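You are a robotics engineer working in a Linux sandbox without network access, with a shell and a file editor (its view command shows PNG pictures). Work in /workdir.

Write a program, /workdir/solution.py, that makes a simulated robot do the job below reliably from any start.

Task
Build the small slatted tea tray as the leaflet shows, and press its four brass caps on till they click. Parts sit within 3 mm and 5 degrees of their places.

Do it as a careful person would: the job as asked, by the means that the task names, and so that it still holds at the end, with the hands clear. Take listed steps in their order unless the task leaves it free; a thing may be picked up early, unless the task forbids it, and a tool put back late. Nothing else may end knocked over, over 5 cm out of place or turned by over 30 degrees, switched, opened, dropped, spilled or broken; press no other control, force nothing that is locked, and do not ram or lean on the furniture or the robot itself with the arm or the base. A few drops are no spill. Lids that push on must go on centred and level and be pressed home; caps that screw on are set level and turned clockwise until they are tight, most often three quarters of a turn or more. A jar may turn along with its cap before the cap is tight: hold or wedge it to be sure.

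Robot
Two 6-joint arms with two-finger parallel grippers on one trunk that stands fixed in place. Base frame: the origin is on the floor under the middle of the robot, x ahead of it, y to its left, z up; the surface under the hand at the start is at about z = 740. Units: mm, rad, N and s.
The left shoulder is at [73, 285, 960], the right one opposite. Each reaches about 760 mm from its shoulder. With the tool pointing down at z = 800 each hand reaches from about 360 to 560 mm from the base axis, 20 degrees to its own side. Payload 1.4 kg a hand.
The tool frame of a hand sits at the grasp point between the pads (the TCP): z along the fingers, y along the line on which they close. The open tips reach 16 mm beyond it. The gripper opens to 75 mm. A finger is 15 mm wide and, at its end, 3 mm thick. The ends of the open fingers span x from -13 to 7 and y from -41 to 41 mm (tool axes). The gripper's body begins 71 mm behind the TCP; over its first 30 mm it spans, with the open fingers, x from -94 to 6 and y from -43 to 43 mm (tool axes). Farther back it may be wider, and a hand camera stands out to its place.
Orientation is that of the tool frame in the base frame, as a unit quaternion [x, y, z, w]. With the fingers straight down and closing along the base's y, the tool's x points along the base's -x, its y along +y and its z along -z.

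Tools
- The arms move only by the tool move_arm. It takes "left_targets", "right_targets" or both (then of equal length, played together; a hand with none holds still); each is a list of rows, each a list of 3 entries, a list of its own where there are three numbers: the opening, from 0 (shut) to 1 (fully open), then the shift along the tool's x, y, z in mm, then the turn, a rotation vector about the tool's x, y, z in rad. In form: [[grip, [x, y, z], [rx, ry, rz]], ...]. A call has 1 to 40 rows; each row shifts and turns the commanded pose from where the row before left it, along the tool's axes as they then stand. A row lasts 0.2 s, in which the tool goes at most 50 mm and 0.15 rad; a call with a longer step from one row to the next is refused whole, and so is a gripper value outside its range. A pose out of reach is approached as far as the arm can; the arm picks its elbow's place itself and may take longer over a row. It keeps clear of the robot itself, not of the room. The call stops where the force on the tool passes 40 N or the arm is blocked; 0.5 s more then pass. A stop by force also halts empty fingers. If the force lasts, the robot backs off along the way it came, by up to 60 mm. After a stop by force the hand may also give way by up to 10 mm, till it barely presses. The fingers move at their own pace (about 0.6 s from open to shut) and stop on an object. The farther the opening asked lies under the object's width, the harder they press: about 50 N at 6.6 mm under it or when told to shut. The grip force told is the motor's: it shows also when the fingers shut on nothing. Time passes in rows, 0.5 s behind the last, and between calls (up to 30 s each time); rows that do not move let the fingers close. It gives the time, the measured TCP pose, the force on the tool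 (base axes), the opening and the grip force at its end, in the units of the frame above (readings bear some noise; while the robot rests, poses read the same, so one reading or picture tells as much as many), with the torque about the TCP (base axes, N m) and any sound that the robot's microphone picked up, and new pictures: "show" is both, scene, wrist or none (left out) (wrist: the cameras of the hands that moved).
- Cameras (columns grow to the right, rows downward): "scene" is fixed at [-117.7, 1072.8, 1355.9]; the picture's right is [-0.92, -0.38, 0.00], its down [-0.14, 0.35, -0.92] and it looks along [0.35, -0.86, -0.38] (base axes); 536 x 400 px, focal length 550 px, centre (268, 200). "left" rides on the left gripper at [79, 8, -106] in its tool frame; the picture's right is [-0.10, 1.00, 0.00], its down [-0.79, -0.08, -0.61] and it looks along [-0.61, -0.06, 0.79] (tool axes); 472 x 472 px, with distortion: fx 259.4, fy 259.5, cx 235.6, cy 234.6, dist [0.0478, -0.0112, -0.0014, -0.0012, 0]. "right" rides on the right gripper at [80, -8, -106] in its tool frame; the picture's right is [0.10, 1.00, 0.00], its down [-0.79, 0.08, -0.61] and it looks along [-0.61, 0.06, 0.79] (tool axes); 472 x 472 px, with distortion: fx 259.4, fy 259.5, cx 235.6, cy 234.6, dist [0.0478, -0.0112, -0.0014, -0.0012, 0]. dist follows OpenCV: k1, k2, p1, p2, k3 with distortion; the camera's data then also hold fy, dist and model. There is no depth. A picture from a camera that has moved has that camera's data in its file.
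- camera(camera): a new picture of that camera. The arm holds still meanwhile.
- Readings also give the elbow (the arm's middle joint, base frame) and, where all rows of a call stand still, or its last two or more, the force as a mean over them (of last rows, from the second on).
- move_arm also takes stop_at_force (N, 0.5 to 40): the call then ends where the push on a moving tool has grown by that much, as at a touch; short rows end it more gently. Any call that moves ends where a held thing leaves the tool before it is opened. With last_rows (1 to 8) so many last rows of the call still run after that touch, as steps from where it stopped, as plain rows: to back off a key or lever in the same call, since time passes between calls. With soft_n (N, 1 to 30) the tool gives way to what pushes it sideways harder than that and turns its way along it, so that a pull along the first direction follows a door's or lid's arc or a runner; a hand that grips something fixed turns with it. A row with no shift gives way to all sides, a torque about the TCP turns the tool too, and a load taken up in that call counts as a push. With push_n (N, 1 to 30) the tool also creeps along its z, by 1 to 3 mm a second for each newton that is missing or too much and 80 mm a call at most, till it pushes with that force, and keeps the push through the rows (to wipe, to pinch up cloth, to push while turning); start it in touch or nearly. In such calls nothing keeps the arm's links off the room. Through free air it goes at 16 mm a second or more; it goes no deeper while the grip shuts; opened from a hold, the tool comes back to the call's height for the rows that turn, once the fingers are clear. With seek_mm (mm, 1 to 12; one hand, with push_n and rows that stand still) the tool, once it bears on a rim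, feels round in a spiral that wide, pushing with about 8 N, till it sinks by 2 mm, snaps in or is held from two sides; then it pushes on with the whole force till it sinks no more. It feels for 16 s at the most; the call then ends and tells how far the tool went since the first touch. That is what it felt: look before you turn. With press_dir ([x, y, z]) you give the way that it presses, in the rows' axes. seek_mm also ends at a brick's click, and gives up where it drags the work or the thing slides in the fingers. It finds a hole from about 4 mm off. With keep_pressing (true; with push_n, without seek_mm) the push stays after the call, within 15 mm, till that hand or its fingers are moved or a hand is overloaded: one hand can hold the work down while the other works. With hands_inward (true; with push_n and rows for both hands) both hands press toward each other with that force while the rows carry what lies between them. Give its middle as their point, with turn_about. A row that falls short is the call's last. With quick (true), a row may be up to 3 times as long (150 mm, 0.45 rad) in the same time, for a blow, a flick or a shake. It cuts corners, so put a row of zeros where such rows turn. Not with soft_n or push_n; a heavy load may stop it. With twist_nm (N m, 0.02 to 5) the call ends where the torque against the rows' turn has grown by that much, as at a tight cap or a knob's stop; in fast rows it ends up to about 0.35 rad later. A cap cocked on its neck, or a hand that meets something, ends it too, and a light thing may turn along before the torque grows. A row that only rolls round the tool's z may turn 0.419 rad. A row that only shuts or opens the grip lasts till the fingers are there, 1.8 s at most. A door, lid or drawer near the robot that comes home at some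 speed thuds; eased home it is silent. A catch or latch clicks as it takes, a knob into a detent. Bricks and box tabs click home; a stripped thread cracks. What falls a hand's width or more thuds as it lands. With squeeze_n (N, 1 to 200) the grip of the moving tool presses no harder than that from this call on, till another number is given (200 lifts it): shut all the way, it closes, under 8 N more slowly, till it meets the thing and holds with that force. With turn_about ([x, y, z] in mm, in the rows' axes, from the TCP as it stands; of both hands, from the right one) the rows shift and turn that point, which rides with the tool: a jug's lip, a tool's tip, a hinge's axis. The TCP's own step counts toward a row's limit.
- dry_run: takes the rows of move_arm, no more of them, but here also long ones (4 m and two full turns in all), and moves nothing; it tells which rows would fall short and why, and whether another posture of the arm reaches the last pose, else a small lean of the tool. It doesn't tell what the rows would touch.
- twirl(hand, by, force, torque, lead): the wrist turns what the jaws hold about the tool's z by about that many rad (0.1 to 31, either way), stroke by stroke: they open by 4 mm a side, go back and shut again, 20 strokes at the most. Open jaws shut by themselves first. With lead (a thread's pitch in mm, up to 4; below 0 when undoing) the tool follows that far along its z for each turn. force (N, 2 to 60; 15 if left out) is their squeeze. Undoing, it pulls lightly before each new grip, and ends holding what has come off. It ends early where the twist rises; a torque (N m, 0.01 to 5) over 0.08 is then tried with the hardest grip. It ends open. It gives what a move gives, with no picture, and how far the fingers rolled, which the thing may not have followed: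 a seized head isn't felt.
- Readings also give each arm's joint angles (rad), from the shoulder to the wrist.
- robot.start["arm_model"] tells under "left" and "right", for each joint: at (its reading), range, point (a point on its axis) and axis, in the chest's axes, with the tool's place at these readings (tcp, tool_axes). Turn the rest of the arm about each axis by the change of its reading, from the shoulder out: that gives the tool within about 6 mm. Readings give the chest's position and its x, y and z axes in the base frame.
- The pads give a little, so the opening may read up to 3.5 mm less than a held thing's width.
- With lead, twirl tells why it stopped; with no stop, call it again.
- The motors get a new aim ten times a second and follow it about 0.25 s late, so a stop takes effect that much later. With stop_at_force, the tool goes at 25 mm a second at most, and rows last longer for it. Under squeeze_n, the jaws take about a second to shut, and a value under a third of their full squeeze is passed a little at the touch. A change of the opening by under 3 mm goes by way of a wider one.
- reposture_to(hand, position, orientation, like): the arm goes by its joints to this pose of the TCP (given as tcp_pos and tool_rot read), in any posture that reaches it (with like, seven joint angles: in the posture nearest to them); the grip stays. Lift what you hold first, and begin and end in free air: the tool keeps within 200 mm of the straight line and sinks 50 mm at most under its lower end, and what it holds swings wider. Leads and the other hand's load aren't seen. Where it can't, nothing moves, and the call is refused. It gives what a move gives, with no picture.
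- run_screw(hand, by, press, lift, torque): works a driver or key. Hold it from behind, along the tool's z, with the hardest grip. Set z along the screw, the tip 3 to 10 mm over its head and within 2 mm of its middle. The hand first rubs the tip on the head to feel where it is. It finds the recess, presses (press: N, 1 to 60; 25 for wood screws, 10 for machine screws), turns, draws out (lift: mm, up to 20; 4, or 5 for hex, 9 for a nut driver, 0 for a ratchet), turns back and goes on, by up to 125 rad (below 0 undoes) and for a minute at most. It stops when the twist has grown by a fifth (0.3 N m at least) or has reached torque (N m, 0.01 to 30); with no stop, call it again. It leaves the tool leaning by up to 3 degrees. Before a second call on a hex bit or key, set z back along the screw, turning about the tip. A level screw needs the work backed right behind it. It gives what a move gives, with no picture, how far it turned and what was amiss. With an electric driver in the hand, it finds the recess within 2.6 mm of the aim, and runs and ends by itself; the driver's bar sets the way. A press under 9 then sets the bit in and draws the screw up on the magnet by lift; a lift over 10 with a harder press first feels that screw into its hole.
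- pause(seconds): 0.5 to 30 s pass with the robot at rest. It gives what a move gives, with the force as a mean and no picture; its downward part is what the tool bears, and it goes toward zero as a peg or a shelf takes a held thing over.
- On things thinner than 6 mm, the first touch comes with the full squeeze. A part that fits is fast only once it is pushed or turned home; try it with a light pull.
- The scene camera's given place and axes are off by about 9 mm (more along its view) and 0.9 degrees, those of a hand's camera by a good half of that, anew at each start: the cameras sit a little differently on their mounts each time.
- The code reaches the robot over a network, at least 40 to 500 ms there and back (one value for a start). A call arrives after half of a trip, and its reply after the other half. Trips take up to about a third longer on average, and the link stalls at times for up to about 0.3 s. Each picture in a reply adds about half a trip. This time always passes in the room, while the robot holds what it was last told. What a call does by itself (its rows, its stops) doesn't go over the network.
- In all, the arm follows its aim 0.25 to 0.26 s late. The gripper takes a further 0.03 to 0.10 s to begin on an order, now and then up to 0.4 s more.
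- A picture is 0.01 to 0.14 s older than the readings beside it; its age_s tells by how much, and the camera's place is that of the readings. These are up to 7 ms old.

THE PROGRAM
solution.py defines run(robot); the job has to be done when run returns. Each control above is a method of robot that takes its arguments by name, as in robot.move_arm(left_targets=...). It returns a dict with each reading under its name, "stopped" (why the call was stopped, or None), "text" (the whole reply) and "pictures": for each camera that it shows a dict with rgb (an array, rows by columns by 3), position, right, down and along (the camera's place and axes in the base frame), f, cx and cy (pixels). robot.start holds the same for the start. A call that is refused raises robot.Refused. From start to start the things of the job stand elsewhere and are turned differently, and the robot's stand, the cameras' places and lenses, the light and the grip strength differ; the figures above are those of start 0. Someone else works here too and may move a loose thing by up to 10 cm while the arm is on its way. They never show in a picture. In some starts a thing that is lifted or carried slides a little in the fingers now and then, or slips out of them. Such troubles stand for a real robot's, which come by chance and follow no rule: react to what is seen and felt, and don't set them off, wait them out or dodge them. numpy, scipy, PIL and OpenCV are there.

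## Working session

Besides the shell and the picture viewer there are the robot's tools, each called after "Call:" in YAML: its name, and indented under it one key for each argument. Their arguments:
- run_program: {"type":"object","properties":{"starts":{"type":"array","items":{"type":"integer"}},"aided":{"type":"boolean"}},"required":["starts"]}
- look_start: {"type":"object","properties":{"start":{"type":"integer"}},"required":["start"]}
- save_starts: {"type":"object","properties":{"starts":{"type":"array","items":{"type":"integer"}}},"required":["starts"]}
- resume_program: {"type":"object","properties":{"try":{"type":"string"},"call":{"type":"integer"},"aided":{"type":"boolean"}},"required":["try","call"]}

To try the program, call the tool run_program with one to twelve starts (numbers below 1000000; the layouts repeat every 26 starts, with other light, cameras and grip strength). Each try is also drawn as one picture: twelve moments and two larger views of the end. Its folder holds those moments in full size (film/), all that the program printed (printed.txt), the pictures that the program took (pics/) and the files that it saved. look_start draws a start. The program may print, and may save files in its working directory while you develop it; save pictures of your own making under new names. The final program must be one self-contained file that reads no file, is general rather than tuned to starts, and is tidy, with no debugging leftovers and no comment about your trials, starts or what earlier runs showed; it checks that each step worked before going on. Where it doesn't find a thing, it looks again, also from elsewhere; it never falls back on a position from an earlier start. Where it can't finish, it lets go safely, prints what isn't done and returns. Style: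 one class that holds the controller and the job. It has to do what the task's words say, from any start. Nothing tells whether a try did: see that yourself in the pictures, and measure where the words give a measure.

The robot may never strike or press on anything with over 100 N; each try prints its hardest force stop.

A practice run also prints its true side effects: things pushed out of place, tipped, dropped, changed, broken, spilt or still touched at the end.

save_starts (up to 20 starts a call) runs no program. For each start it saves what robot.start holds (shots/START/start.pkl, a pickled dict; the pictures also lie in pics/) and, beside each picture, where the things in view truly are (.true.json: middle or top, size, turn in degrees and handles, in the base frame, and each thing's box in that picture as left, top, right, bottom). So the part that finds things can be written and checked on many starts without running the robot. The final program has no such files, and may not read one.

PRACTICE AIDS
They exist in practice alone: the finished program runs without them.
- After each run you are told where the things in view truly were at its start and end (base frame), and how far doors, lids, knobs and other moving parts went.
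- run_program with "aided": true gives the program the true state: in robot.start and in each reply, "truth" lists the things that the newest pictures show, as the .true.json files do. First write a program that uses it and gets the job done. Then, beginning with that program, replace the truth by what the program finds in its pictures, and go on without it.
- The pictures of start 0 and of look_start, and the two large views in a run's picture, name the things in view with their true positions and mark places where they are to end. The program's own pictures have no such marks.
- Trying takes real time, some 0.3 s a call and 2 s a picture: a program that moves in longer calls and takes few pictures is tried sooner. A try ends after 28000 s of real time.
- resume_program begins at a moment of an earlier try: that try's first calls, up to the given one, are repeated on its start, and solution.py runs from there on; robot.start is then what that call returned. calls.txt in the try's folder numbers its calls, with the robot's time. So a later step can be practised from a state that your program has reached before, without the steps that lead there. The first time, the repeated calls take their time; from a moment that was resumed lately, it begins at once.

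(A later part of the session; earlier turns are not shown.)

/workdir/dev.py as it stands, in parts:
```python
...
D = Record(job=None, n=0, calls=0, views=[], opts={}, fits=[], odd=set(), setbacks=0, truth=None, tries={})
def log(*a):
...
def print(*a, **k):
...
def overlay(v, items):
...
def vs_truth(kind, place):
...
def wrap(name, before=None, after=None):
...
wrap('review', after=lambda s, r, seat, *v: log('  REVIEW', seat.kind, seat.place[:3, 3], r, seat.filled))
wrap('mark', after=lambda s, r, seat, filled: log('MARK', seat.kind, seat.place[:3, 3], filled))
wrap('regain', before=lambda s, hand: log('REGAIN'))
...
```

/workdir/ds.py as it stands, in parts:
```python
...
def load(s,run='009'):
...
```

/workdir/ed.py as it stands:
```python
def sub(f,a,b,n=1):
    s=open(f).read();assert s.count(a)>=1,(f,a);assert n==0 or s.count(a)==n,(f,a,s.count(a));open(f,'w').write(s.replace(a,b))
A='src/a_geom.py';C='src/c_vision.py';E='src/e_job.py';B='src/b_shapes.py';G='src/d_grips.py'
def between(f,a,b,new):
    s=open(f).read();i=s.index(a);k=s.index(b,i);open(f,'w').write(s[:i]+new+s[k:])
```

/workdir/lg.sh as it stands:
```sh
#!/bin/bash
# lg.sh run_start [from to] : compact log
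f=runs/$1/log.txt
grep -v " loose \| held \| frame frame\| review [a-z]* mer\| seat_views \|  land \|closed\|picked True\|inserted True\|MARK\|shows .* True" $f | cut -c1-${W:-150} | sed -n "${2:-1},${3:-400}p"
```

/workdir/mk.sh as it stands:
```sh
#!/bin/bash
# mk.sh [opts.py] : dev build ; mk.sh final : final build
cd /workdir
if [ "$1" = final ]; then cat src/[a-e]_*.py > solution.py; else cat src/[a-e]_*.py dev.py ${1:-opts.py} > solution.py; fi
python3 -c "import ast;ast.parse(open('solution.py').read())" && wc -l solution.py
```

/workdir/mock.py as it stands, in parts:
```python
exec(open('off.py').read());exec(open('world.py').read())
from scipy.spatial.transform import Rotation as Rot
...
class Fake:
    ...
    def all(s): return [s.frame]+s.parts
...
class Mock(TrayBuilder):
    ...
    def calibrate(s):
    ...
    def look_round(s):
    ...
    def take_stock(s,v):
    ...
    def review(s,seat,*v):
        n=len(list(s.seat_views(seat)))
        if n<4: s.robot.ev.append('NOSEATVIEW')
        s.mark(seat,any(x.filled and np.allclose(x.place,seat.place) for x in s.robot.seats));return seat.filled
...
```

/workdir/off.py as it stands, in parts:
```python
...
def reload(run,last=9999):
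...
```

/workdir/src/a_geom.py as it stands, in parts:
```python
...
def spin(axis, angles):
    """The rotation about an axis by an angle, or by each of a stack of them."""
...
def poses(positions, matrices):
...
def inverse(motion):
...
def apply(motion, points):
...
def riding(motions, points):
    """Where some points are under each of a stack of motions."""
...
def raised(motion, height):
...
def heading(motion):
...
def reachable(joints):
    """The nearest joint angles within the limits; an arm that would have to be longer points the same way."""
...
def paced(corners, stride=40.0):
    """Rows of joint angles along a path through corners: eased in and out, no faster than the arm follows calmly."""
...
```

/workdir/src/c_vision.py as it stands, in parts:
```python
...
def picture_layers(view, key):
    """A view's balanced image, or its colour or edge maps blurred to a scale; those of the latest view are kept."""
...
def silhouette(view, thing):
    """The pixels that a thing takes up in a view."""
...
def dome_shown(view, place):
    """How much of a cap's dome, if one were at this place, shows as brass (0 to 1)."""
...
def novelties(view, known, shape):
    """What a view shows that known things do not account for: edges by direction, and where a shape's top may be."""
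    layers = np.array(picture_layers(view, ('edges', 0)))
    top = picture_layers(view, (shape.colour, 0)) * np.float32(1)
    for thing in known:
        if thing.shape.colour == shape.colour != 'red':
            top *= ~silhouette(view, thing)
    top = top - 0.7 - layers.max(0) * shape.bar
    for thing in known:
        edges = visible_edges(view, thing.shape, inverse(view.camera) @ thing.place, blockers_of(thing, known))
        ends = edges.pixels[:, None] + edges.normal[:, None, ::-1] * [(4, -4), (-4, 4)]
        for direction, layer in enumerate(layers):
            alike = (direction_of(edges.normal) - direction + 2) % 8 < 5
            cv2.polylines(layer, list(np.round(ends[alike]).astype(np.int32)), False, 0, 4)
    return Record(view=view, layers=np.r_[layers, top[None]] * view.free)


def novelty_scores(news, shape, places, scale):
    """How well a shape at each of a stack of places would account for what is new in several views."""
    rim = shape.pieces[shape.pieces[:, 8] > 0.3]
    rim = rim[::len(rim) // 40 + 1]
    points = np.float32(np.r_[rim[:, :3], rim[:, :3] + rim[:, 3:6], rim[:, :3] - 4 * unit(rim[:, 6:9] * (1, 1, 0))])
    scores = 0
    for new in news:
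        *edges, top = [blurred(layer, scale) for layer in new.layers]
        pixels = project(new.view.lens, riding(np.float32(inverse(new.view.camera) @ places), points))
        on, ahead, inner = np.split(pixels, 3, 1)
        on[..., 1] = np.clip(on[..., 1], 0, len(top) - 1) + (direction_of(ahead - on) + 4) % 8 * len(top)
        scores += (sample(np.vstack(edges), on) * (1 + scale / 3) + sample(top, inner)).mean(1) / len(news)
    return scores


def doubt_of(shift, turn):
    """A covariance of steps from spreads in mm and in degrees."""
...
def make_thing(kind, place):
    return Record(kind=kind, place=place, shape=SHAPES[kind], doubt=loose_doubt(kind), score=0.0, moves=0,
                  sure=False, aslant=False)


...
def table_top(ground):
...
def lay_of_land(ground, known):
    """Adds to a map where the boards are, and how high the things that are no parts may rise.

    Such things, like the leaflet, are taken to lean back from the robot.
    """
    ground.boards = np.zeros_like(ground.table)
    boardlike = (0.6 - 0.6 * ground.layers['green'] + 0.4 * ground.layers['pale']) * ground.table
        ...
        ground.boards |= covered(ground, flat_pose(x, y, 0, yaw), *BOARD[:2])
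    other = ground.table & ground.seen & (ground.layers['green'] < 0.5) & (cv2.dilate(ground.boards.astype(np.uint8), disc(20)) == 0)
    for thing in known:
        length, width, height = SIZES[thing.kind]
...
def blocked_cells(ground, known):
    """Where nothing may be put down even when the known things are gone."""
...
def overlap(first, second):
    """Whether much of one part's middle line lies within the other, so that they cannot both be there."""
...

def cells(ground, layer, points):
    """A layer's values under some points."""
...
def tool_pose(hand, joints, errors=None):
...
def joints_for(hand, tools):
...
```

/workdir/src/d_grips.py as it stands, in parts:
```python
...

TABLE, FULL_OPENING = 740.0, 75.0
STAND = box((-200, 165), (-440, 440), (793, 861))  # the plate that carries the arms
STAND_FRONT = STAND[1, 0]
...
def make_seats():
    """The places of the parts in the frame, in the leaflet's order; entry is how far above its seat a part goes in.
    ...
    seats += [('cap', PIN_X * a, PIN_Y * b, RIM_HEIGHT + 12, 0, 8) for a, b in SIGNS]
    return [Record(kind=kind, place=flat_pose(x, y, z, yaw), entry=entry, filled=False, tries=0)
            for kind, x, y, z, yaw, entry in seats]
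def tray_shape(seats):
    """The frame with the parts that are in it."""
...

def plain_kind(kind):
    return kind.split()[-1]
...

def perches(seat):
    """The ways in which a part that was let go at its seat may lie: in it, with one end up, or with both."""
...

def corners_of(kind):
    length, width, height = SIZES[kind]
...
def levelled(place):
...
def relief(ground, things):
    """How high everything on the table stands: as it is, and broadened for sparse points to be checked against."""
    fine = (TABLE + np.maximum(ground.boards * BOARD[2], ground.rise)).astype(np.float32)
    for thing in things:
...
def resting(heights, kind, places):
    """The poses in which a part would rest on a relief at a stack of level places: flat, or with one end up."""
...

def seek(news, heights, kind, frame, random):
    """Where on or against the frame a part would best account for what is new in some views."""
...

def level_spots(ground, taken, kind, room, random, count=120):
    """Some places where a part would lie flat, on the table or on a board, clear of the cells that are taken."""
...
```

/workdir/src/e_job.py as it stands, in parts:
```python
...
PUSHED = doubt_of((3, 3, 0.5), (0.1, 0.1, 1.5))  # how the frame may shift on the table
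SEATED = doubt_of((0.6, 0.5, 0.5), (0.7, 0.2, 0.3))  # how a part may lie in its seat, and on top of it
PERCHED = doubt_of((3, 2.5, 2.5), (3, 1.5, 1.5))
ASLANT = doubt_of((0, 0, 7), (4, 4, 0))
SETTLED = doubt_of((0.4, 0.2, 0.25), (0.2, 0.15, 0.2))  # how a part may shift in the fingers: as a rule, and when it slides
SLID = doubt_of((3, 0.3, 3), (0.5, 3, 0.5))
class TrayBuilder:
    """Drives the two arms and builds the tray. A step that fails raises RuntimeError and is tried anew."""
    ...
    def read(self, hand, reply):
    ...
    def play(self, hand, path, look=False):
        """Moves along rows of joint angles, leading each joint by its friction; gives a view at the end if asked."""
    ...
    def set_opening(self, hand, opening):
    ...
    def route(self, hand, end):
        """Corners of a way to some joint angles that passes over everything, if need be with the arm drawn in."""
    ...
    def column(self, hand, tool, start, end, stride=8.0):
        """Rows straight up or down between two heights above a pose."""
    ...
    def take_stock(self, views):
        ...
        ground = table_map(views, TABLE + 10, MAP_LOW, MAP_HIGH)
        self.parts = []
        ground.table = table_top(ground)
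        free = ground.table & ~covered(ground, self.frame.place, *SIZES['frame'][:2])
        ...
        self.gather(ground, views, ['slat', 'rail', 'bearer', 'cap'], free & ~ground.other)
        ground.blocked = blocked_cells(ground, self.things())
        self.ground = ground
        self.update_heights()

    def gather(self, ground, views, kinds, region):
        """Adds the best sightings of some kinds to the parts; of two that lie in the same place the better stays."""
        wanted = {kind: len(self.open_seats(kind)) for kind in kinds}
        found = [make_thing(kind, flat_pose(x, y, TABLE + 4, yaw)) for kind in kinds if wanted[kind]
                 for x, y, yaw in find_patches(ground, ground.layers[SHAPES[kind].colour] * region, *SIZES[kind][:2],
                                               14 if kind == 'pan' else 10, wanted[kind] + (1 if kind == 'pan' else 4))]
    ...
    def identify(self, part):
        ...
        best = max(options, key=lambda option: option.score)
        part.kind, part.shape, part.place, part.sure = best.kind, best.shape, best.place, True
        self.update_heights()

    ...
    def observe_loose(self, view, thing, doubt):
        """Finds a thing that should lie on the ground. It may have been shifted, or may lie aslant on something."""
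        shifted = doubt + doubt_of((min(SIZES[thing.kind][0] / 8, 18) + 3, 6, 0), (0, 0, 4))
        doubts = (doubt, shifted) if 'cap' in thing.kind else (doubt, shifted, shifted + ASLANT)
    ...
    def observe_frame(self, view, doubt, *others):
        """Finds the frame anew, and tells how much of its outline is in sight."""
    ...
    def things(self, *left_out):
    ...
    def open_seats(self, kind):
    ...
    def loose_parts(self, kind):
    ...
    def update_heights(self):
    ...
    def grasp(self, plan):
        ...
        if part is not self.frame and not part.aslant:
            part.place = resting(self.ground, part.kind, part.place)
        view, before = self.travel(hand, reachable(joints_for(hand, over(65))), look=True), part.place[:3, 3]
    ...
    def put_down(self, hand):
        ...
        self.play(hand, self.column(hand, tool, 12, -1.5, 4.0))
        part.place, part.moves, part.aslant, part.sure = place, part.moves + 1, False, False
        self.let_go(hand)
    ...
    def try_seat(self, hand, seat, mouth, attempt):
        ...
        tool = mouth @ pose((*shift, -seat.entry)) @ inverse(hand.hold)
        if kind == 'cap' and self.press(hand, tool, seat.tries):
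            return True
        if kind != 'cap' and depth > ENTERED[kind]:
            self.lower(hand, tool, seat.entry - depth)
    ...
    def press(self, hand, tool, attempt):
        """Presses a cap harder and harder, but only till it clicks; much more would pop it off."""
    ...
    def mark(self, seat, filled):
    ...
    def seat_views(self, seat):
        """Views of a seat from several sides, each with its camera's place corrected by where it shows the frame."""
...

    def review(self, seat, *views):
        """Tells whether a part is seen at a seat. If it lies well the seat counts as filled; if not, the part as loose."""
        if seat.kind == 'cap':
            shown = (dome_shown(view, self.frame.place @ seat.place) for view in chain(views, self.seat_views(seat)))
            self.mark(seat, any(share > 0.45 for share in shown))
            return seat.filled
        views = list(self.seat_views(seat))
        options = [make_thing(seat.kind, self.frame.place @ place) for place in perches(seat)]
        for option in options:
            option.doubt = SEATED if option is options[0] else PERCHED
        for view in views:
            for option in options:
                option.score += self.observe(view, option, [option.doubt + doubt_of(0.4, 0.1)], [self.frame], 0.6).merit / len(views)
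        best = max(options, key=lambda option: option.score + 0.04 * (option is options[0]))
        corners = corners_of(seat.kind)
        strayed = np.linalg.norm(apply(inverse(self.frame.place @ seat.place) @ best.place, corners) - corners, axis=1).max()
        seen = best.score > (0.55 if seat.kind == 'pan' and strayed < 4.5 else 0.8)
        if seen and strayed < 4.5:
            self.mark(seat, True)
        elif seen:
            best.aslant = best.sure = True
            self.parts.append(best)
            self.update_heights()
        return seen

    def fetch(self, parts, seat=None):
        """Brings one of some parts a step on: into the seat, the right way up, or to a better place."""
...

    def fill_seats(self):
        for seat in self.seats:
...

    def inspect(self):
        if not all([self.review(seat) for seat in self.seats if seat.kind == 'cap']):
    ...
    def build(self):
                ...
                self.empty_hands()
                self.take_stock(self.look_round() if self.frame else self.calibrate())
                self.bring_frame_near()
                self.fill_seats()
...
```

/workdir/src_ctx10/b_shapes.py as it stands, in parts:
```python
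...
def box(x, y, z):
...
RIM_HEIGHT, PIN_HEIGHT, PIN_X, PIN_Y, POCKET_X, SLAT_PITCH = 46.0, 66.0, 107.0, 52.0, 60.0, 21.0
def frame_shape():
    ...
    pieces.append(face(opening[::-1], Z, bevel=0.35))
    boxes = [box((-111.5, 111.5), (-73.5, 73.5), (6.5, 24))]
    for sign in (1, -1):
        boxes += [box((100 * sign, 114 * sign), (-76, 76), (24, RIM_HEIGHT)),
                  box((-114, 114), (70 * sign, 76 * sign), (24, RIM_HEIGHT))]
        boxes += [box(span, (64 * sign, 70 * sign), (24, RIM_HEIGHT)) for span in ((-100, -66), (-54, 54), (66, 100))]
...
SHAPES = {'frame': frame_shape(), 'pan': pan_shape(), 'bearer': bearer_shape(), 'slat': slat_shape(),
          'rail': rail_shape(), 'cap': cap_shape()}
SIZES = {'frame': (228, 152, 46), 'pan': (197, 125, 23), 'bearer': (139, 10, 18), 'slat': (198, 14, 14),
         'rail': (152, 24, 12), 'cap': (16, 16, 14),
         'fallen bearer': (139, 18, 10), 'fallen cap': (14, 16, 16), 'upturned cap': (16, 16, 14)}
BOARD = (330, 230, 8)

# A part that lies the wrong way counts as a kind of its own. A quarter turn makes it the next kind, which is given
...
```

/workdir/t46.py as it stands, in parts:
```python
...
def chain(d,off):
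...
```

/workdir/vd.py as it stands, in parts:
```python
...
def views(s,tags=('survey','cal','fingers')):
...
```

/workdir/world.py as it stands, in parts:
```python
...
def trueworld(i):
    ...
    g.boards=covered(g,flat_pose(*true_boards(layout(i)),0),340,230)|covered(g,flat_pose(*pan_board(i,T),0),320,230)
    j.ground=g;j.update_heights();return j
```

View /workdir/v/a.png

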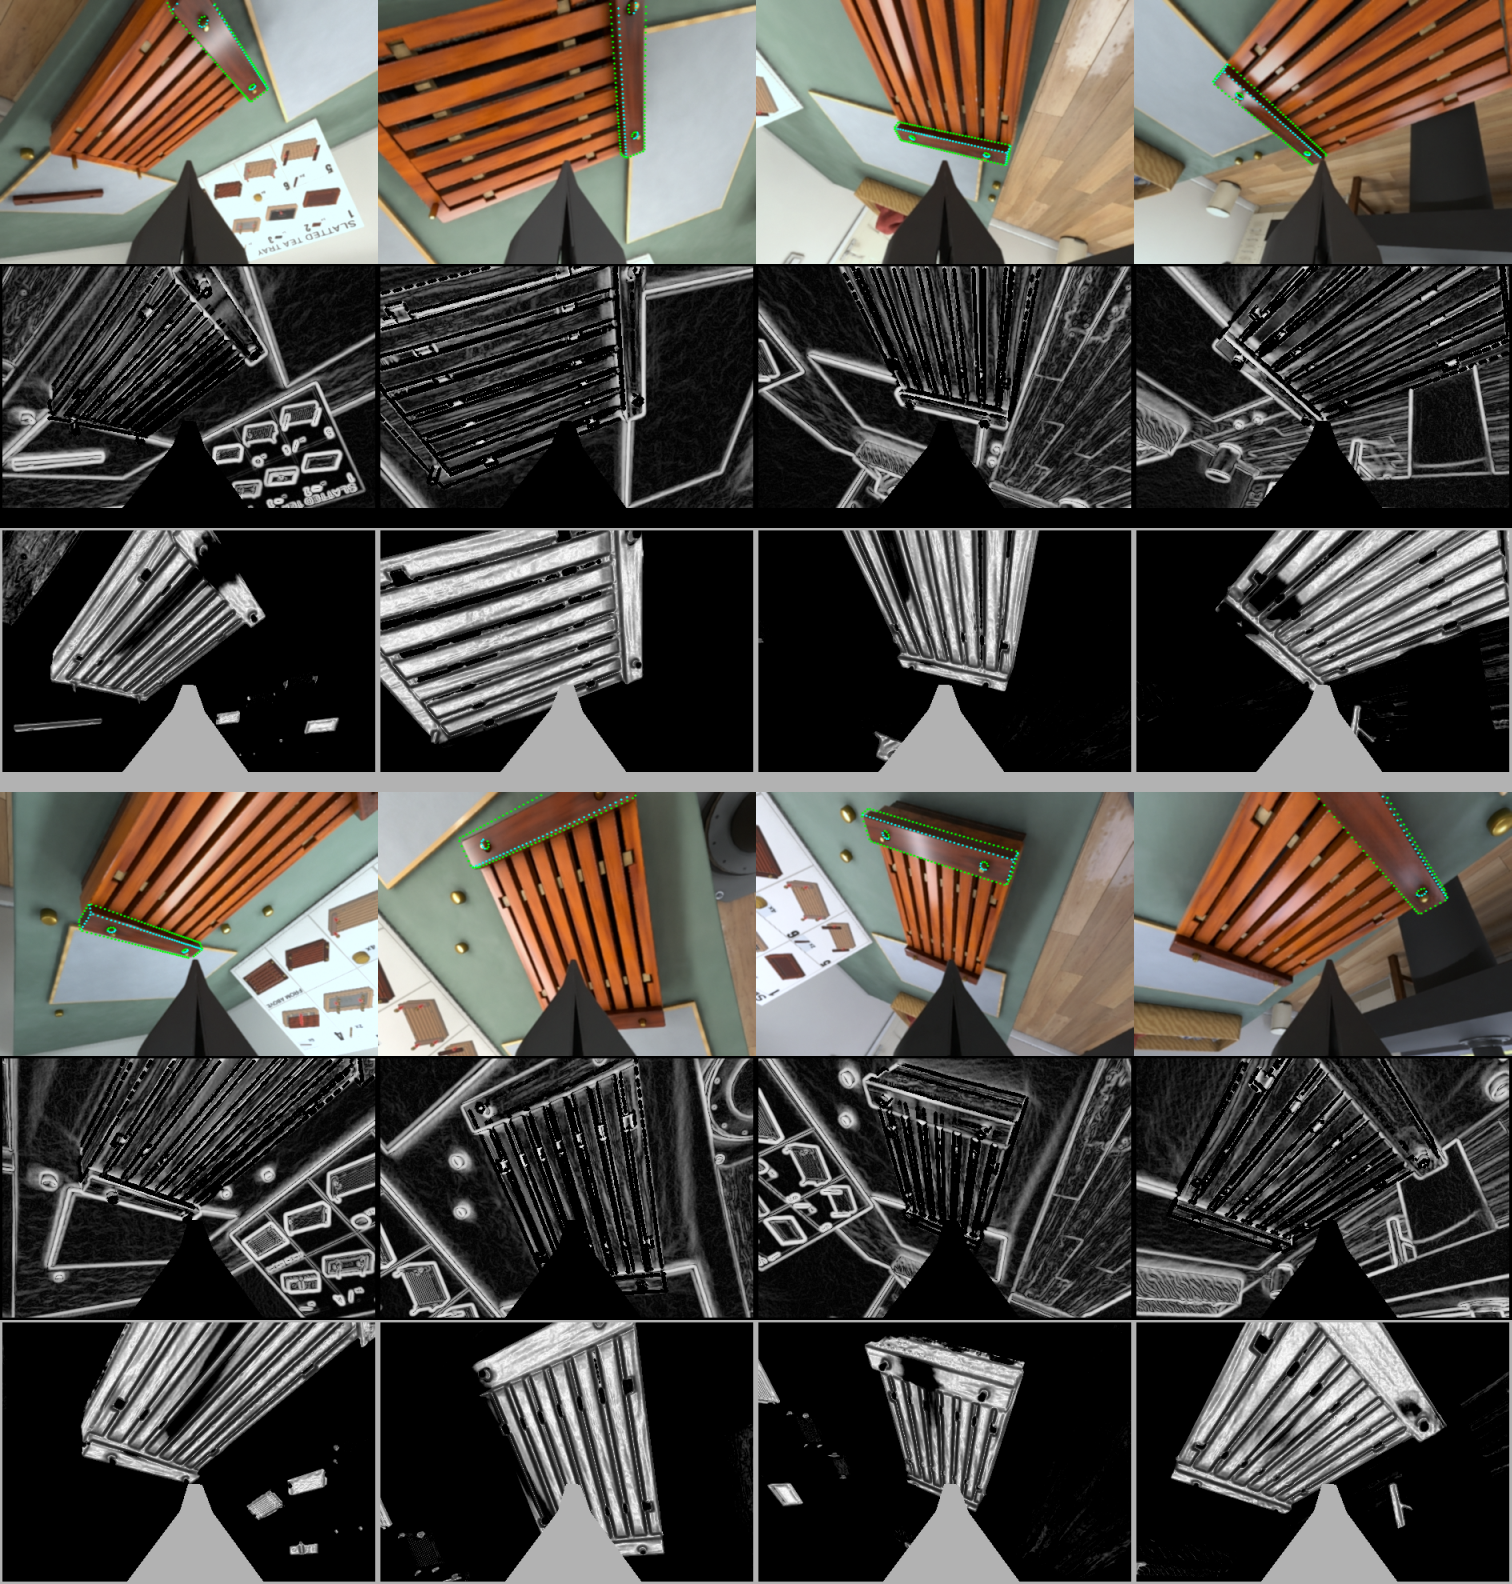

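```bash
cd /workdir && python3 - <<'EOF'
from ed import *
sub(B,"""    boxes = [box((-111.5, 111.5), (-73.5, 73.5), (6.5, 24))]
    for sign in (1, -1):
        boxes += [box((100 * sign, 114 * sign), (-76, 76), (24, RIM_HEIGHT)),
""","""    boxes = [box((-111.5, 111.5), (-73.5, 73.5), (6.5, 7))]
    for sign in (1, -1):
        boxes += [box((100 * sign, 111.5 * sign), (-73.5, 73.5), (7, 24)),
                  box((-111.5, 111.5), (64 * sign, 73.5 * sign), (7, 24)),
                  box((100 * sign, 114 * sign), (-76, 76), (24, RIM_HEIGHT)),
""")
between(C,"    top = picture_layers(view, (shape.colour, 0)) * np.float32(1)","    for thing in known:\n        edges",'''    top = picture_layers(view, (shape.colour, 0))
    if shape.bar:
        top = top / 2 - 0.25 - layers.max(0)
    else:
        top = top * ~np.any([silhouette(view, thing) & (thing.shape.colour == shape.colour) for thing in known], 0) - 0.7
''')
sub(C,"""    rim = shape.pieces[shape.pieces[:, 8] > 0.3]
""","""    rim = shape.pieces[(shape.pieces[:, 8] > 0.3) & (shape.pieces[:, 11] > 3 * shape.bar)]
""")
between(G,'def seek(','def level_spots(','''def scattered(kind, places, spread, random, count=8000):
    """Some places, and many that lie near them."""
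    turn = min(3 / SIZES[kind][0], 0.03)
    x, y, z, roll, pitch, yaw = (random.normal(size=(count, 6)) * (SIZES[kind][0] / 25, 2, 2, 0.05, turn, turn) * spread).T
    steps = poses(np.c_[x, y, z], spin(X, roll) @ spin(Y, pitch) @ spin(Z, yaw))
    return np.r_[places, places[random.integers(len(places), size=count)] @ steps]


def seek(news, heights, kind, frame, random):
    """The part on or against the frame that best accounts for what is new in some views."""
    x, y, yaw = random.uniform((-160, -120, -np.pi), (160, 120, np.pi), (30000, 3)).T
    crowd = resting(heights, kind, levelled(frame) @ poses(np.c_[x, y, 0 * x], spin(Z, yaw)))
    for scale, spread in ((3, 0), (3, 1.5), (1.6, 1), (1.6, 0.6), (0.8, 0.4), (0.8, 0.2)):
        crowd = scattered(kind, crowd, spread, random)
        line = riding(crowd, np.outer(np.linspace(-0.4, 0.4, 9) * SIZES[kind][0], X))
        crowd = crowd[np.median(line[..., 2] - cells(heights, heights.fine, line), 1) > -6]
        scores = novelty_scores(news, SHAPES[kind], crowd, scale)
        crowd = crowd[np.argsort(-scores)[:200]]
    part = make_thing(kind, crowd[0])
    part.score = scores.max()
    return part


''')
EOF
cat > t53.py <<'EOF'
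exec(open('off.py').read())
def groups_of(j):
    groups=[]
    for f in j.fits:
        if f.who=='seat_views':
            if groups and f.n==groups[-1][-1].n+1 and len(groups[-1])<4: groups[-1].append(f)
            else: groups.append([f])
    return groups
if __name__=='__main__':
  for run in sys.argv[2:]:
    j,V=reload(run)
    g=pickle.load(open(sorted(glob.glob(f'runs/034_start7/ground*.pkl'))[0],'rb'));g.rise*=0
    for F in groups_of(j):
        if len(F)<4 or sum(F[0].filled)>10: continue
        frame=make_thing('frame',F[0].before);seats=make_seats();views=[]
        for s,fl in zip(seats,F[0].filled): s.filled=fl
        op=[s for s in seats if not s.filled];out=[];kind=op[0].kind
        if kind[0] not in sys.argv[1]: continue
        for f in F:
            v=V[f.n];v.camera=frame.place@inverse(f.place)@v.camera;views.append(v)
        for seat in op[:2]:
            frame.shape=tray_shape(seats);t0=time.time();R=np.random.default_rng(0)
            known=[make_thing('frame',frame.place)]+[make_thing(s.kind,frame.place@s.place) for s in seats if s.filled]
            news=[novelties(v,known,SHAPES[seat.kind]) for v in views]
            o=seek(news,relief(g,[frame]),seat.kind,frame.place,R)
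            ss=novelty_scores(news,SHAPES[seat.kind],scattered(seat.kind,(frame.place@seat.place)[None],.2,R,300),.8).max()
            d=inverse(frame.place@seat.place)@o.place
            out.append(f'{seat.kind} seat {ss:.2f} free {o.score:.2f} {d[:3,3].round().astype(int)} {(np.degrees(heading(d))+90)%180-90:.0f}')
            seat.filled=True
        print(run[4:],F[0].n,' | '.join(out),flush=True)
EOF
python3 t53.py pbsr 034_start7 034_start17 032_start20 > a.txt & python3 t53.py pbsr 034_start9 034_start14 > b.txt; wait; cat a.txt b.txt | sort -k3,3 -s
```

```text
Traceback (most recent call last):
  File "/workdir/t53.py", line 25, in <module>
    o=seek(news,relief(g,[frame]),seat.kind,frame.place,R)
  File "<string>", line 261, in seek
  File "<string>", line 328, in novelty_scores
  File "<string>", line 28, in sample
cv2.error: OpenCV(4.12.0) /io/opencv/modules/imgproc/src/imgwarp.cpp:1713: error: (-215:Assertion failed) dst.cols < SHRT_MAX && dst.rows < SHRT_MAX && src.cols < SHRT_MAX && src.rows < SHRT_MAX in function 'remap'

Traceback (most recent call last):
  File "/workdir/t53.py", line 25, in <module>
    o=seek(news,relief(g,[frame]),seat.kind,frame.place,R)
  File "<string>", line 261, in seek
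  File "<string>", line 328, in novelty_scores
  File "<string>", line 28, in sample
cv2.error: OpenCV(4.12.0) /io/opencv/modules/imgproc/src/imgwarp.cpp:1713: error: (-215:Assertion failed) dst.cols < SHRT_MAX && dst.rows < SHRT_MAX && src.cols < SHRT_MAX && src.rows < SHRT_MAX in function 'remap'
```

```bash
cd /workdir && python3 - <<'EOF'
from ed import *
sub(G,"(160, 120, np.pi), (30000, 3)).T","(160, 120, np.pi), (32000, 3)).T")
sub(G,"""    for scale, spread in ((3, 0), (3, 1.5), (1.6, 1), (1.6, 0.6), (0.8, 0.4), (0.8, 0.2)):
        crowd = scattered(kind, crowd, spread, random)
""","""    for scale, spread in ((3, 0), (3, 1.5), (1.6, 1), (1.6, 0.6), (0.8, 0.4), (0.8, 0.2)):
        crowd = scattered(kind, crowd, spread, random, 8000 if spread else 0)
""")
sub(G,"def scattered(kind, places, spread, random, count=8000):","def scattered(kind, places, spread, random, count):")
EOF
python3 t53.py pbsr 034_start7 034_start17 032_start20 > a.txt & python3 t53.py pbsr 034_start9 034_start14 > b.txt; wait; cat a.txt b.txt | sort -k3,3 -s
```

```text
start7 59 bearer seat 0.84 free 0.64 [-1 -1  1] 2 | bearer seat -0.53 free 0.18 [109  61 -10] 73
start7 73 bearer seat 0.86 free 0.62 [ 2  0 -5] 0 | slat seat -0.03 free 0.18 [197 113 -15] -8
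start17 90 bearer seat 0.91 free 0.67 [ 3 -1 -5] -1 | bearer seat -0.41 free 0.17 [ 128 -150   -6] 14
start17 113 bearer seat 0.83 free 0.75 [ 3 -1 -2] 1 | slat seat -0.09 free 0.31 [210 -74 -26] -8
start20 62 bearer seat 0.92 free 0.73 [1 2 1] -1 | bearer seat -0.47 free 0.12 [82 71  4] 58
start20 99 bearer seat 0.88 free 0.66 [ 3  0 -4] -1 | slat seat -0.05 free 0.16 [215 109 -16] -4
start9 59 bearer seat 0.89 free 0.81 [0 0 1] -1 | bearer seat -0.48 free 0.25 [-131   68  -26] -1
start9 73 bearer seat 0.82 free 0.70 [ 3 -2 -3] -1 | slat seat 0.06 free 0.18 [182 128  -5] -3
start14 78 bearer seat 0.81 free 0.66 [1 0 1] 2 | bearer seat -0.43 free 0.18 [-123 -229  -28] -84
start14 93 bearer seat 0.82 free 0.71 [ 3 -1 -3] -1 | slat seat -0.06 free 0.19 [ 28 -72  -9] 43
start7 45 pan seat 0.63 free 0.63 [-1  1  0] 0 | bearer seat -0.53 free 0.36 [ -68 -122  -11] -82
start17 76 pan seat 0.58 free 0.60 [ 1 -1  0] -1 | bearer seat -0.48 free 0.20 [  90 -140  -13] 80
start20 48 pan seat 0.66 free 0.69 [ 2  0 -1] -0 | bearer seat -0.54 free 0.18 [-81 -91  -6] 44
start9 45 pan seat 0.45 free 0.48 [3 0 0] -0 | bearer seat -0.52 free 0.11 [-146  198  -25] 8
start14 62 pan seat 0.62 free 0.62 [-1  0  0] -1 | bearer seat -0.53 free 0.15 [135 222 -26] 7
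start7 146 rail seat 0.47 free 0.46 [0 0 0] -0 | rail seat -0.25 free 0.14 [  -1 -122  -12] 89
start7 156 rail seat 0.33 free 0.40 [ 2  0 -1] -0 | cap seat -0.34 free -0.00 [  31 -135  -56] 65
start17 184 rail seat 0.44 free 0.44 [-1 -1 -1] -0 | rail seat -0.15 free 0.18 [ 61 -88 -11] 89
start17 194 rail seat 0.38 free 0.40 [ 0 -1 -1] -0 | cap seat -0.32 free 0.56 [-284   24  -58] -83
start17 198 rail seat 0.48 free 0.48 [-1 -1  0] -0 | cap seat -0.25 free 0.16 [-269   30  -55] 87
start20 178 rail seat 0.44 free 0.44 [ 1  1 -1] -1 | rail seat -0.13 free 0.18 [  20 -112   -9] -89
start20 188 rail seat 0.32 free 0.33 [-1  1 -3] 1 | cap seat -0.50 free 0.43 [-101   74  -64] -6
start9 185 rail seat 0.46 free 0.41 [1 1 0] -1 | rail seat -0.10 free 0.15 [ 19 -97 -11] -90
start9 195 rail seat 0.41 free 0.44 [-1 -1 -2] 0 | cap seat -0.30 free 0.39 [-272   33  -58] -64
start7 83 slat seat 0.72 free 0.73 [-7  1  1] 0 | slat seat -0.23 free 0.19 [184  10  -5] -3
start7 93 slat seat 0.74 free 0.75 [ 0 -2 -1] 0 | slat seat -0.27 free 0.07 [-11 202 -19] -89
start7 103 slat seat 0.67 free 0.69 [ 1 -1  0] 0 | slat seat -0.40 free 0.04 [-2 23  9] -0
start7 113 slat seat 0.75 free 0.75 [ 0 -1  0] 0 | slat seat -0.18 free 0.03 [ 8 66  8] 1
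start7 123 slat seat 0.64 free 0.64 [1 1 0] 0 | slat seat -0.26 free 0.08 [174 -89  -6] -23
start7 136 slat seat 0.63 free 0.69 [-4 -2  1] 0 | rail seat -0.23 free 0.18 [ 41  85 -10] -90
start17 123 slat seat 0.73 free 0.74 [0 1 0] 0 | slat seat -0.15 free 0.14 [ 200 -118   -8] -18
start17 133 slat seat 0.78 free 0.79 [ 3 -1  1] -0 | slat seat -0.28 free 0.18 [179 149 -20] -15
start17 143 slat seat 0.69 free 0.72 [ 1 -1  0] 1 | slat seat -0.36 free 0.13 [-184  -52    8] -25
start17 153 slat seat 0.70 free 0.69 [0 0 1] 0 | slat seat -0.36 free 0.13 [-130   54   25] -34
start17 163 slat seat 0.63 free 0.65 [ 0 -1  0] -0 | slat seat -0.34 free 0.17 [145  93 -25] -12
start17 173 slat seat 0.61 free 0.62 [ 1 -1  0] -0 | rail seat -0.20 free 0.19 [ 42 106 -11] -89
start20 109 slat seat 0.67 free 0.68 [ 1 -1 -1] 0 | slat seat -0.25 free 0.19 [199   0 -11] 3
start20 119 slat seat 0.69 free 0.68 [ 0 -1  0] -0 | slat seat -0.25 free 0.02 [ 1 98 15] -2
start20 129 slat seat 0.59 free 0.63 [1 0 1] -0 | slat seat -0.38 free 0.11 [-125   77   -7] -17
start20 145 slat seat 0.75 free 0.75 [ 1 -1  0] 0 | slat seat -0.29 free 0.09 [121 -65  22] -35
start20 155 slat seat 0.64 free 0.66 [ 0 -1  0] 0 | slat seat -0.17 free 0.05 [ 2 34 15] -1
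start20 168 slat seat 0.56 free 0.56 [ 8 -2  1] 0 | rail seat -0.21 free 0.17 [ 61  78 -11] -90
start9 104 slat seat 0.64 free 0.65 [-4  1  1] -0 | slat seat -0.13 free 0.20 [168 -51  -4] 17
start9 114 slat seat 0.65 free 0.69 [ 1 -1  0] -0 | slat seat -0.24 free 0.19 [234  61 -18] 4
start9 124 slat seat 0.57 free 0.61 [-4 -3 -1] -0 | slat seat -0.37 free 0.20 [ 217 -125  -24] -22
start9 155 slat seat 0.71 free 0.73 [ 0 -2 -1] 0 | slat seat -0.21 free 0.08 [16 44  8] -0
start9 165 slat seat 0.66 free 0.68 [ 1 -1  0] -0 | slat seat -0.16 free 0.14 [189 -85  -9] -26
start9 175 slat seat 0.54 free 0.57 [-1 -3  1] 0 | rail seat -0.20 free 0.16 [ 61  91 -11] -90
start14 103 slat seat 0.58 free 0.58 [1 2 0] 0 | slat seat -0.14 free 0.15 [   6 -171   -1] -21
start14 134 slat seat 0.72 free 0.68 [-11  -3   1] 0 | slat seat -0.20 free 0.16 [-10 -88  -7] -42
start14 144 slat seat 0.73 free 0.69 [-1  1  0] -0 | slat seat -0.36 free 0.14 [  16 -177  -19] 40
start14 154 slat seat 0.81 free 0.80 [ 1 -1  0] -0 | slat seat -0.28 free 0.23 [   8 -106   -3] -25
start14 164 slat seat 0.68 free 0.67 [-1 -1  0] 0 | slat seat -0.33 free 0.19 [   7 -136   -9] -19
start14 210 slat seat -0.34 free 0.37 [14 42 14] 11 | rail seat -0.17 free 0.20 [ 49 112  -5] -79
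start14 233 slat seat -0.19 free 0.31 [13 39 14] 11 | rail seat -0.28 free 0.22 [-128   80  -26] 70
start14 256 slat seat -0.22 free 0.39 [13 41 14] 12 | rail seat -0.16 free 0.25 [55 90 -4] -79
start14 278 slat seat -0.30 free 0.37 [18 39 13] 12 | rail seat -0.27 free 0.22 [ 51 116   2] -78
start14 300 slat seat -0.27 free 0.30 [14 40 14] 12 | rail seat -0.21 free 0.20 [-61 107 -12] 90
start14 315 slat seat 0.60 free 0.57 [ 9 -1  0] -0 | rail seat -0.23 free 0.23 [-127   90  -24] 70
```

```bash
cd /workdir && python3 - <<'EOF'
from ed import *
between(G,'def perches(seat):','def corners_of(','')
sub(G,"""        line = riding(crowd, np.outer(np.linspace(-0.4, 0.4, 9) * SIZES[kind][0], X))
        crowd = crowd[np.median(line[..., 2] - cells(heights, heights.fine, line), 1) > -6]
""","""        line = riding(crowd, np.outer(np.linspace(-0.5, 0.5, 11) * SIZES[kind][0], X))
        touching = (np.abs(apply(inverse(frame), line)[..., :2]) < (118, 80)).all(2).any(1)
        crowd = crowd[touching & (np.median(line[..., 2] - cells(heights, heights.fine, line), 1) > -6)]
""")
sub(G,"""    part.score = scores.max()
    return part
""","""    part.score, part.perch, part.aslant = scores.max(), inverse(frame) @ part.place, True
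    part.doubt = doubt_of((SIZES[kind][0] / 30 + 1, 1.5, 2), (3, 1, 1))
    return part
""")
sub(G,"filled=False, tries=0)","filled=False, clicked=False, tries=0)")
sub(G,"fine = (TABLE + np.maximum(ground.boards * BOARD[2], ground.rise)).astype(np.float32)","fine = np.float32(np.maximum(ground.fine, TABLE + ground.rise))")
sub(C,"""                  sure=False, aslant=False)""","""                  sure=False, aslant=False, perch=None)""")
sub(C,"""    other = ground.table & ground.seen &""","""    ground.fine = TABLE + BOARD[2] * ground.boards
    other = ground.table & ground.seen &""")
sub(G,"TABLE, FULL_OPENING = 740.0, 75.0\n","FULL_OPENING = 75.0\n")
sub(B,"BOARD = (330, 230, 8)\n","BOARD, TABLE = (330, 230, 8), 740.0\n")
between(E,"SEATED = doubt_of(","ASLANT =","")
sub(E,"ASLANT = doubt_of((0, 0, 7), (4, 4, 0))\n","ASLANT = doubt_of((0, 0, 7), (4, 4, 0))  # how a part may lie that rests on something\n")
sub(E,"""        self.parts = []
        ground.table = table_top(ground)""","""        earlier, self.parts = self.parts, []
        ground.table = table_top(ground)""")
sub(E,"""        ground.blocked = blocked_cells(ground, self.things())
        self.ground = ground
""","""        ground.blocked = blocked_cells(ground, self.things())
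        for part in self.parts if earlier else ():
            if not any(coincide(part, old) for old in earlier):
                flat, piled = [resting(relief(ground, below), part.kind, levelled(part.place)[None])[0]
                               for below in ([], self.things(part))]
                if piled[2, 3] > flat[2, 3] + 4:
                    part.place, part.aslant = piled, True
        self.ground = ground
""")
sub(C,"""def cells(ground""",'''def coincide(first, second):
    ends = apply(inverse(second.place) @ first.place, np.outer((-0.5, 0.5), X) * SIZES[first.kind][0])
    return overlap(first, second) and np.abs(ends[:, 1]).max() < 8


def cells(ground''')
sub(E,'''        """Finds a thing that should lie on the ground. It may have been shifted, or may lie aslant on something."""
''','''        """Finds a loose thing anew. It may have been shifted, or may lie aslant; one on the tray goes by the tray."""
        if thing.perch is not None:
            self.observe_frame(view, doubt_of((3, 3, 2), (0.4, 0.4, 1)), thing)
            thing.place = self.frame.place @ thing.perch
            return
''')
sub(E,"part.place = resting(self.ground, part.kind, part.place)","part.place = resting(self.ground, part.kind, levelled(part.place)[None])[0]")
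sub(E,"part.place, part.moves, part.aslant, part.sure = place, part.moves + 1, False, False","part.place, part.moves, part.aslant, part.sure, part.perch = place, part.moves + 1, False, False, None")
sub(E,"""        part.kind, part.shape, part.place, part.sure = best.kind, best.shape, best.place, True
""","""        part.kind, part.shape, part.place, part.sure, part.perch = best.kind, best.shape, best.place, True, None
""")
sub(E,"""        if kind == 'cap' and self.press(hand, tool, seat.tries):
            return True""","""        if kind == 'cap' and self.press(hand, tool, seat.tries):
            seat.clicked = True
            return True""")
between(E,"    def review(self","    def fetch(",'''    def review(self, seat, *views):
        """Tells whether a further part is on the tray. In its seat, that counts as filled; elsewhere, the part as loose."""
        if seat.clicked:
            shown = (dome_shown(view, self.frame.place @ seat.place) for view in chain(views, self.seat_views(seat)))
            seat.clicked = any(share > 0.45 for share in shown)
            self.mark(seat, seat.clicked)
            if seat.filled:
                return True
        views, frame, shape = list(self.seat_views(seat)), self.frame.place, SHAPES[seat.kind]
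        if len(views) < 3:
            return False
        known = [make_thing('frame', frame)] + [make_thing(other.kind, frame @ other.place) for other in self.seats if other.filled]
        news = [novelties(view, known, shape) for view in views]
        stray = max((seek(news, self.heights, kind, frame, self.random) for kind in STRAYS.get(seat.kind, [seat.kind])),
                    key=lambda part: part.score)
        home = novelty_scores(news, shape, scattered(seat.kind, (frame @ seat.place)[None], 0.2, self.random, 300), 0.8).max()
        if seat.kind != 'cap' and home > max(stray.score - 0.12, 0.2):
            self.mark(seat, True)
        elif stray.score > STRAY_SCORES[seat.kind]:
            stray.sure = seat.kind != 'cap'
            self.parts = [part for part in self.parts if not (part.kind == seat.kind and coincide(part, stray))] + [stray]
            self.update_heights()
            return True
        return seat.filled

''')
sub(G,"""def plain_kind(kind):""","""# A part that has fallen onto the tray: the kinds to look for, and how well one must account for what is seen there.
STRAYS = {'bearer': ['bearer', 'fallen bearer']}
STRAY_SCORES = {'pan': 0.25, 'bearer': 0.4, 'slat': 0.25, 'rail': 0.26, 'cap': 0.3}


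def plain_kind(kind):""")
between(E,"    def fill_seats(self","    def inspect(",'''    def account_for_parts(self):
        """Looks on the tray for the part that was next, and for any that are missing from the table."""
        for number, kind in enumerate(dict.fromkeys(seat.kind for seat in self.seats if not seat.filled)):
            if number == 0 or len(self.loose_parts(kind)) < len(self.open_seats(kind)):
                self.review(self.open_seats(kind)[0])
        self.lay_strays_flat()

    def lay_strays_flat(self):
        while strays := [part for part in self.parts if part.aslant]:
            self.fetch([max(strays, key=lambda part: part.place[2, 3])])

    def fill_seats(self):
        for seat in self.seats:
            while not seat.filled:
                if not self.loose_parts(seat.kind):
                    raise RuntimeError(f'no {seat.kind} is in sight')
                self.fetch(self.loose_parts(seat.kind), seat)
                self.lay_strays_flat()

''')
sub(E,"""                self.take_stock(self.look_round() if self.frame else self.calibrate())
""","""                if self.frame:
                    self.take_stock(self.look_round())
                    self.account_for_parts()
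                else:
                    self.take_stock(self.calibrate())
""")
sub('world.py',"    j.ground=g;","    g.fine=TABLE+8*g.boards;j.ground=g;")
sub('t53.py',"g.rise*=0","g.rise*=0;g.fine=TABLE+8*g.boards")
sub('mock.py',"if n<4: s.robot.ev.append('NOSEATVIEW')","if n<4: s.robot.ev.append('NOSEATVIEW')")
sub('dev.py',"wrap('mark',","""_seek = seek
def seek(news, heights, kind, frame, random):
    p = _seek(news, heights, kind, frame, random)
    log(f'  seek {kind} {p.score:.2f} at', p.perch[:3, 3], np.degrees(heading(p.perch)).round(), 'tilt', np.degrees(np.arccos(p.perch[2, 2])).round(), vs_truth(kind, p.place))
    if not D.opts.get('quiet'):
        for new in news:
            v = new.view; v.items = [i for i in v.items if len(i) == 3] + [(p.shape, inverse(v.camera) @ p.place)]
            cv2.imwrite(f'v{v.n:03d}.jpg', overlay(v, v.items[-1:]), [1, 85])
    return p
_ns = novelty_scores
def novelty_scores(news, shape, places, scale):
    r = _ns(news, shape, places, scale)
    if len(places) == 301: log(f'  home {r.max():.2f}')
    return r
_insert = TrayBuilder.insert
def insert(s, hand, seat, mouth):
    todo = D.opts.get('drops', {}).get(seat.kind)
    share = todo.pop(0) if todo else None
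    if share is None: return _insert(s, hand, seat, mouth)
    joints = reachable(joints_for(hand, raised(s.frame.place @ mouth @ inverse(hand.hold), 45)))
    path = paced(s.route(hand, joints))
    s.play(hand, path[:max(1, int(len(path) * share))])
    log('INJECTED DROP', seat.kind, share, (hand.tool @ hand.hold)[:3, 3])
    s.set_opening(hand, hand.width + 5); hand.grip = 0.; s.play(hand, s.column(hand, tool_pose(hand, hand.goal), 0, 12))
    s.play(hand, [hand.goal] * 3); s.troubles = max(s.troubles - 1, -1) if 0 else s.troubles
    raise RuntimeError('injected')
TrayBuilder.insert = insert
wrap('mark',""")
EOF
grep -n "seek\|home" lg.sh; cat > o10.py <<'EOF'
OPTS=dict(setbacks=25,drops={'pan':[0.8],'bearer':[0.05,0.9,None,0.7],'slat':[0.4,0.9,None,None,0.7],'rail':[0.85,None,0.7],'cap':[0.8,None,0.5]})
EOF
./mk.sh o10.py; python3 mock.py 7 | cut -c1-300
```

```text
2345 solution.py
7 1058s 360c 25cpu (11, 'sR10s28') pR bL bL sL sL sL sL sL RAKEslat12 sR10s28 rL rL cR cL cR cR |
```

```bash
cd /workdir && ls && cat mk.sh && cat o10.py && cat opts.py && wc -l src/*.py
```

```text
a.txt
allmock.sh
b.txt
base.py
boards_0.pkl
cal009.pkl
dev.py
dev_old.py
devbase.py
ds.py
e1.py
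e2.py
e3.py
e4.py
e5.py
ed.py
ev.pkl
exp2.py
exp3.py
exp4.py
exp5.py
fit0.py
held.pkl
kin.py
lay.py
lg.sh
m1.pkl
m1.py
m2.py
m3.py
m4.py
m5.py
m_a.txt
m_b.txt
meas.pkl
mem.txt
mk.sh
mock.py
mont.py
o1.py
o1.txt
o10.py
o2.py
o2.txt
o3.py
o4.py
o5.py
o6.py
o7.py
o8.py
o9.py
off.py
opts.py
p1.py
p2.py
p3.py
p4.py
picks.pkl
pics
plot.py
plotlay.py
runs
rv.py
sg.pkl
shots
solution.py
src
src_ctx10
src_ctx5
src_ctx6
src_ctx7
src_ctx8
src_ctx9
st1.py
start0
t1.py
t10.py
t11.py
t12.py
t13.py
t14.py
t15.py
t16.py
t17.py
t18.py
t19.py
t2.py
t20.py
t21.py
t22.py
t23.py
t24.py
t25.py
t26.py
t27.py
t28.py
t29.py
t3.py
t30.py
t31.py
t32.py
t33.py
t34.py
t35.py
t36.py
t37.py
t38.py
t39.py
t4.py
t40.py
t41.py
t42.py
t43.py
t44.py
t45.py
t46.py
t47.py
t48.py
t49.py
t5.py
t50.py
t51.py
t52.py
t53.py
t54.py
t55.py
t6.py
t7.py
t8.py
t9.py
v
vd.py
vis0.py
world.py
#!/bin/bash
# mk.sh [opts.py] : dev build ; mk.sh final : final build
cd /workdir
if [ "$1" = final ]; then cat src/[a-e]_*.py > solution.py; else cat src/[a-e]_*.py dev.py ${1:-opts.py} > solution.py; fi
python3 -c "import ast;ast.parse(open('solution.py').read())" && wc -l solution.py
OPTS=dict(setbacks=25,drops={'pan':[0.8],'bearer':[0.05,0.9,None,0.7],'slat':[0.4,0.9,None,None,0.7],'rail':[0.85,None,0.7],'cap':[0.8,None,0.5]})
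OPTS=dict(setbacks=12)
   168 src/a_geom.py
   180 src/b_shapes.py
   573 src/c_vision.py
   296 src/d_grips.py
   949 src/e_job.py
  2166 total
```

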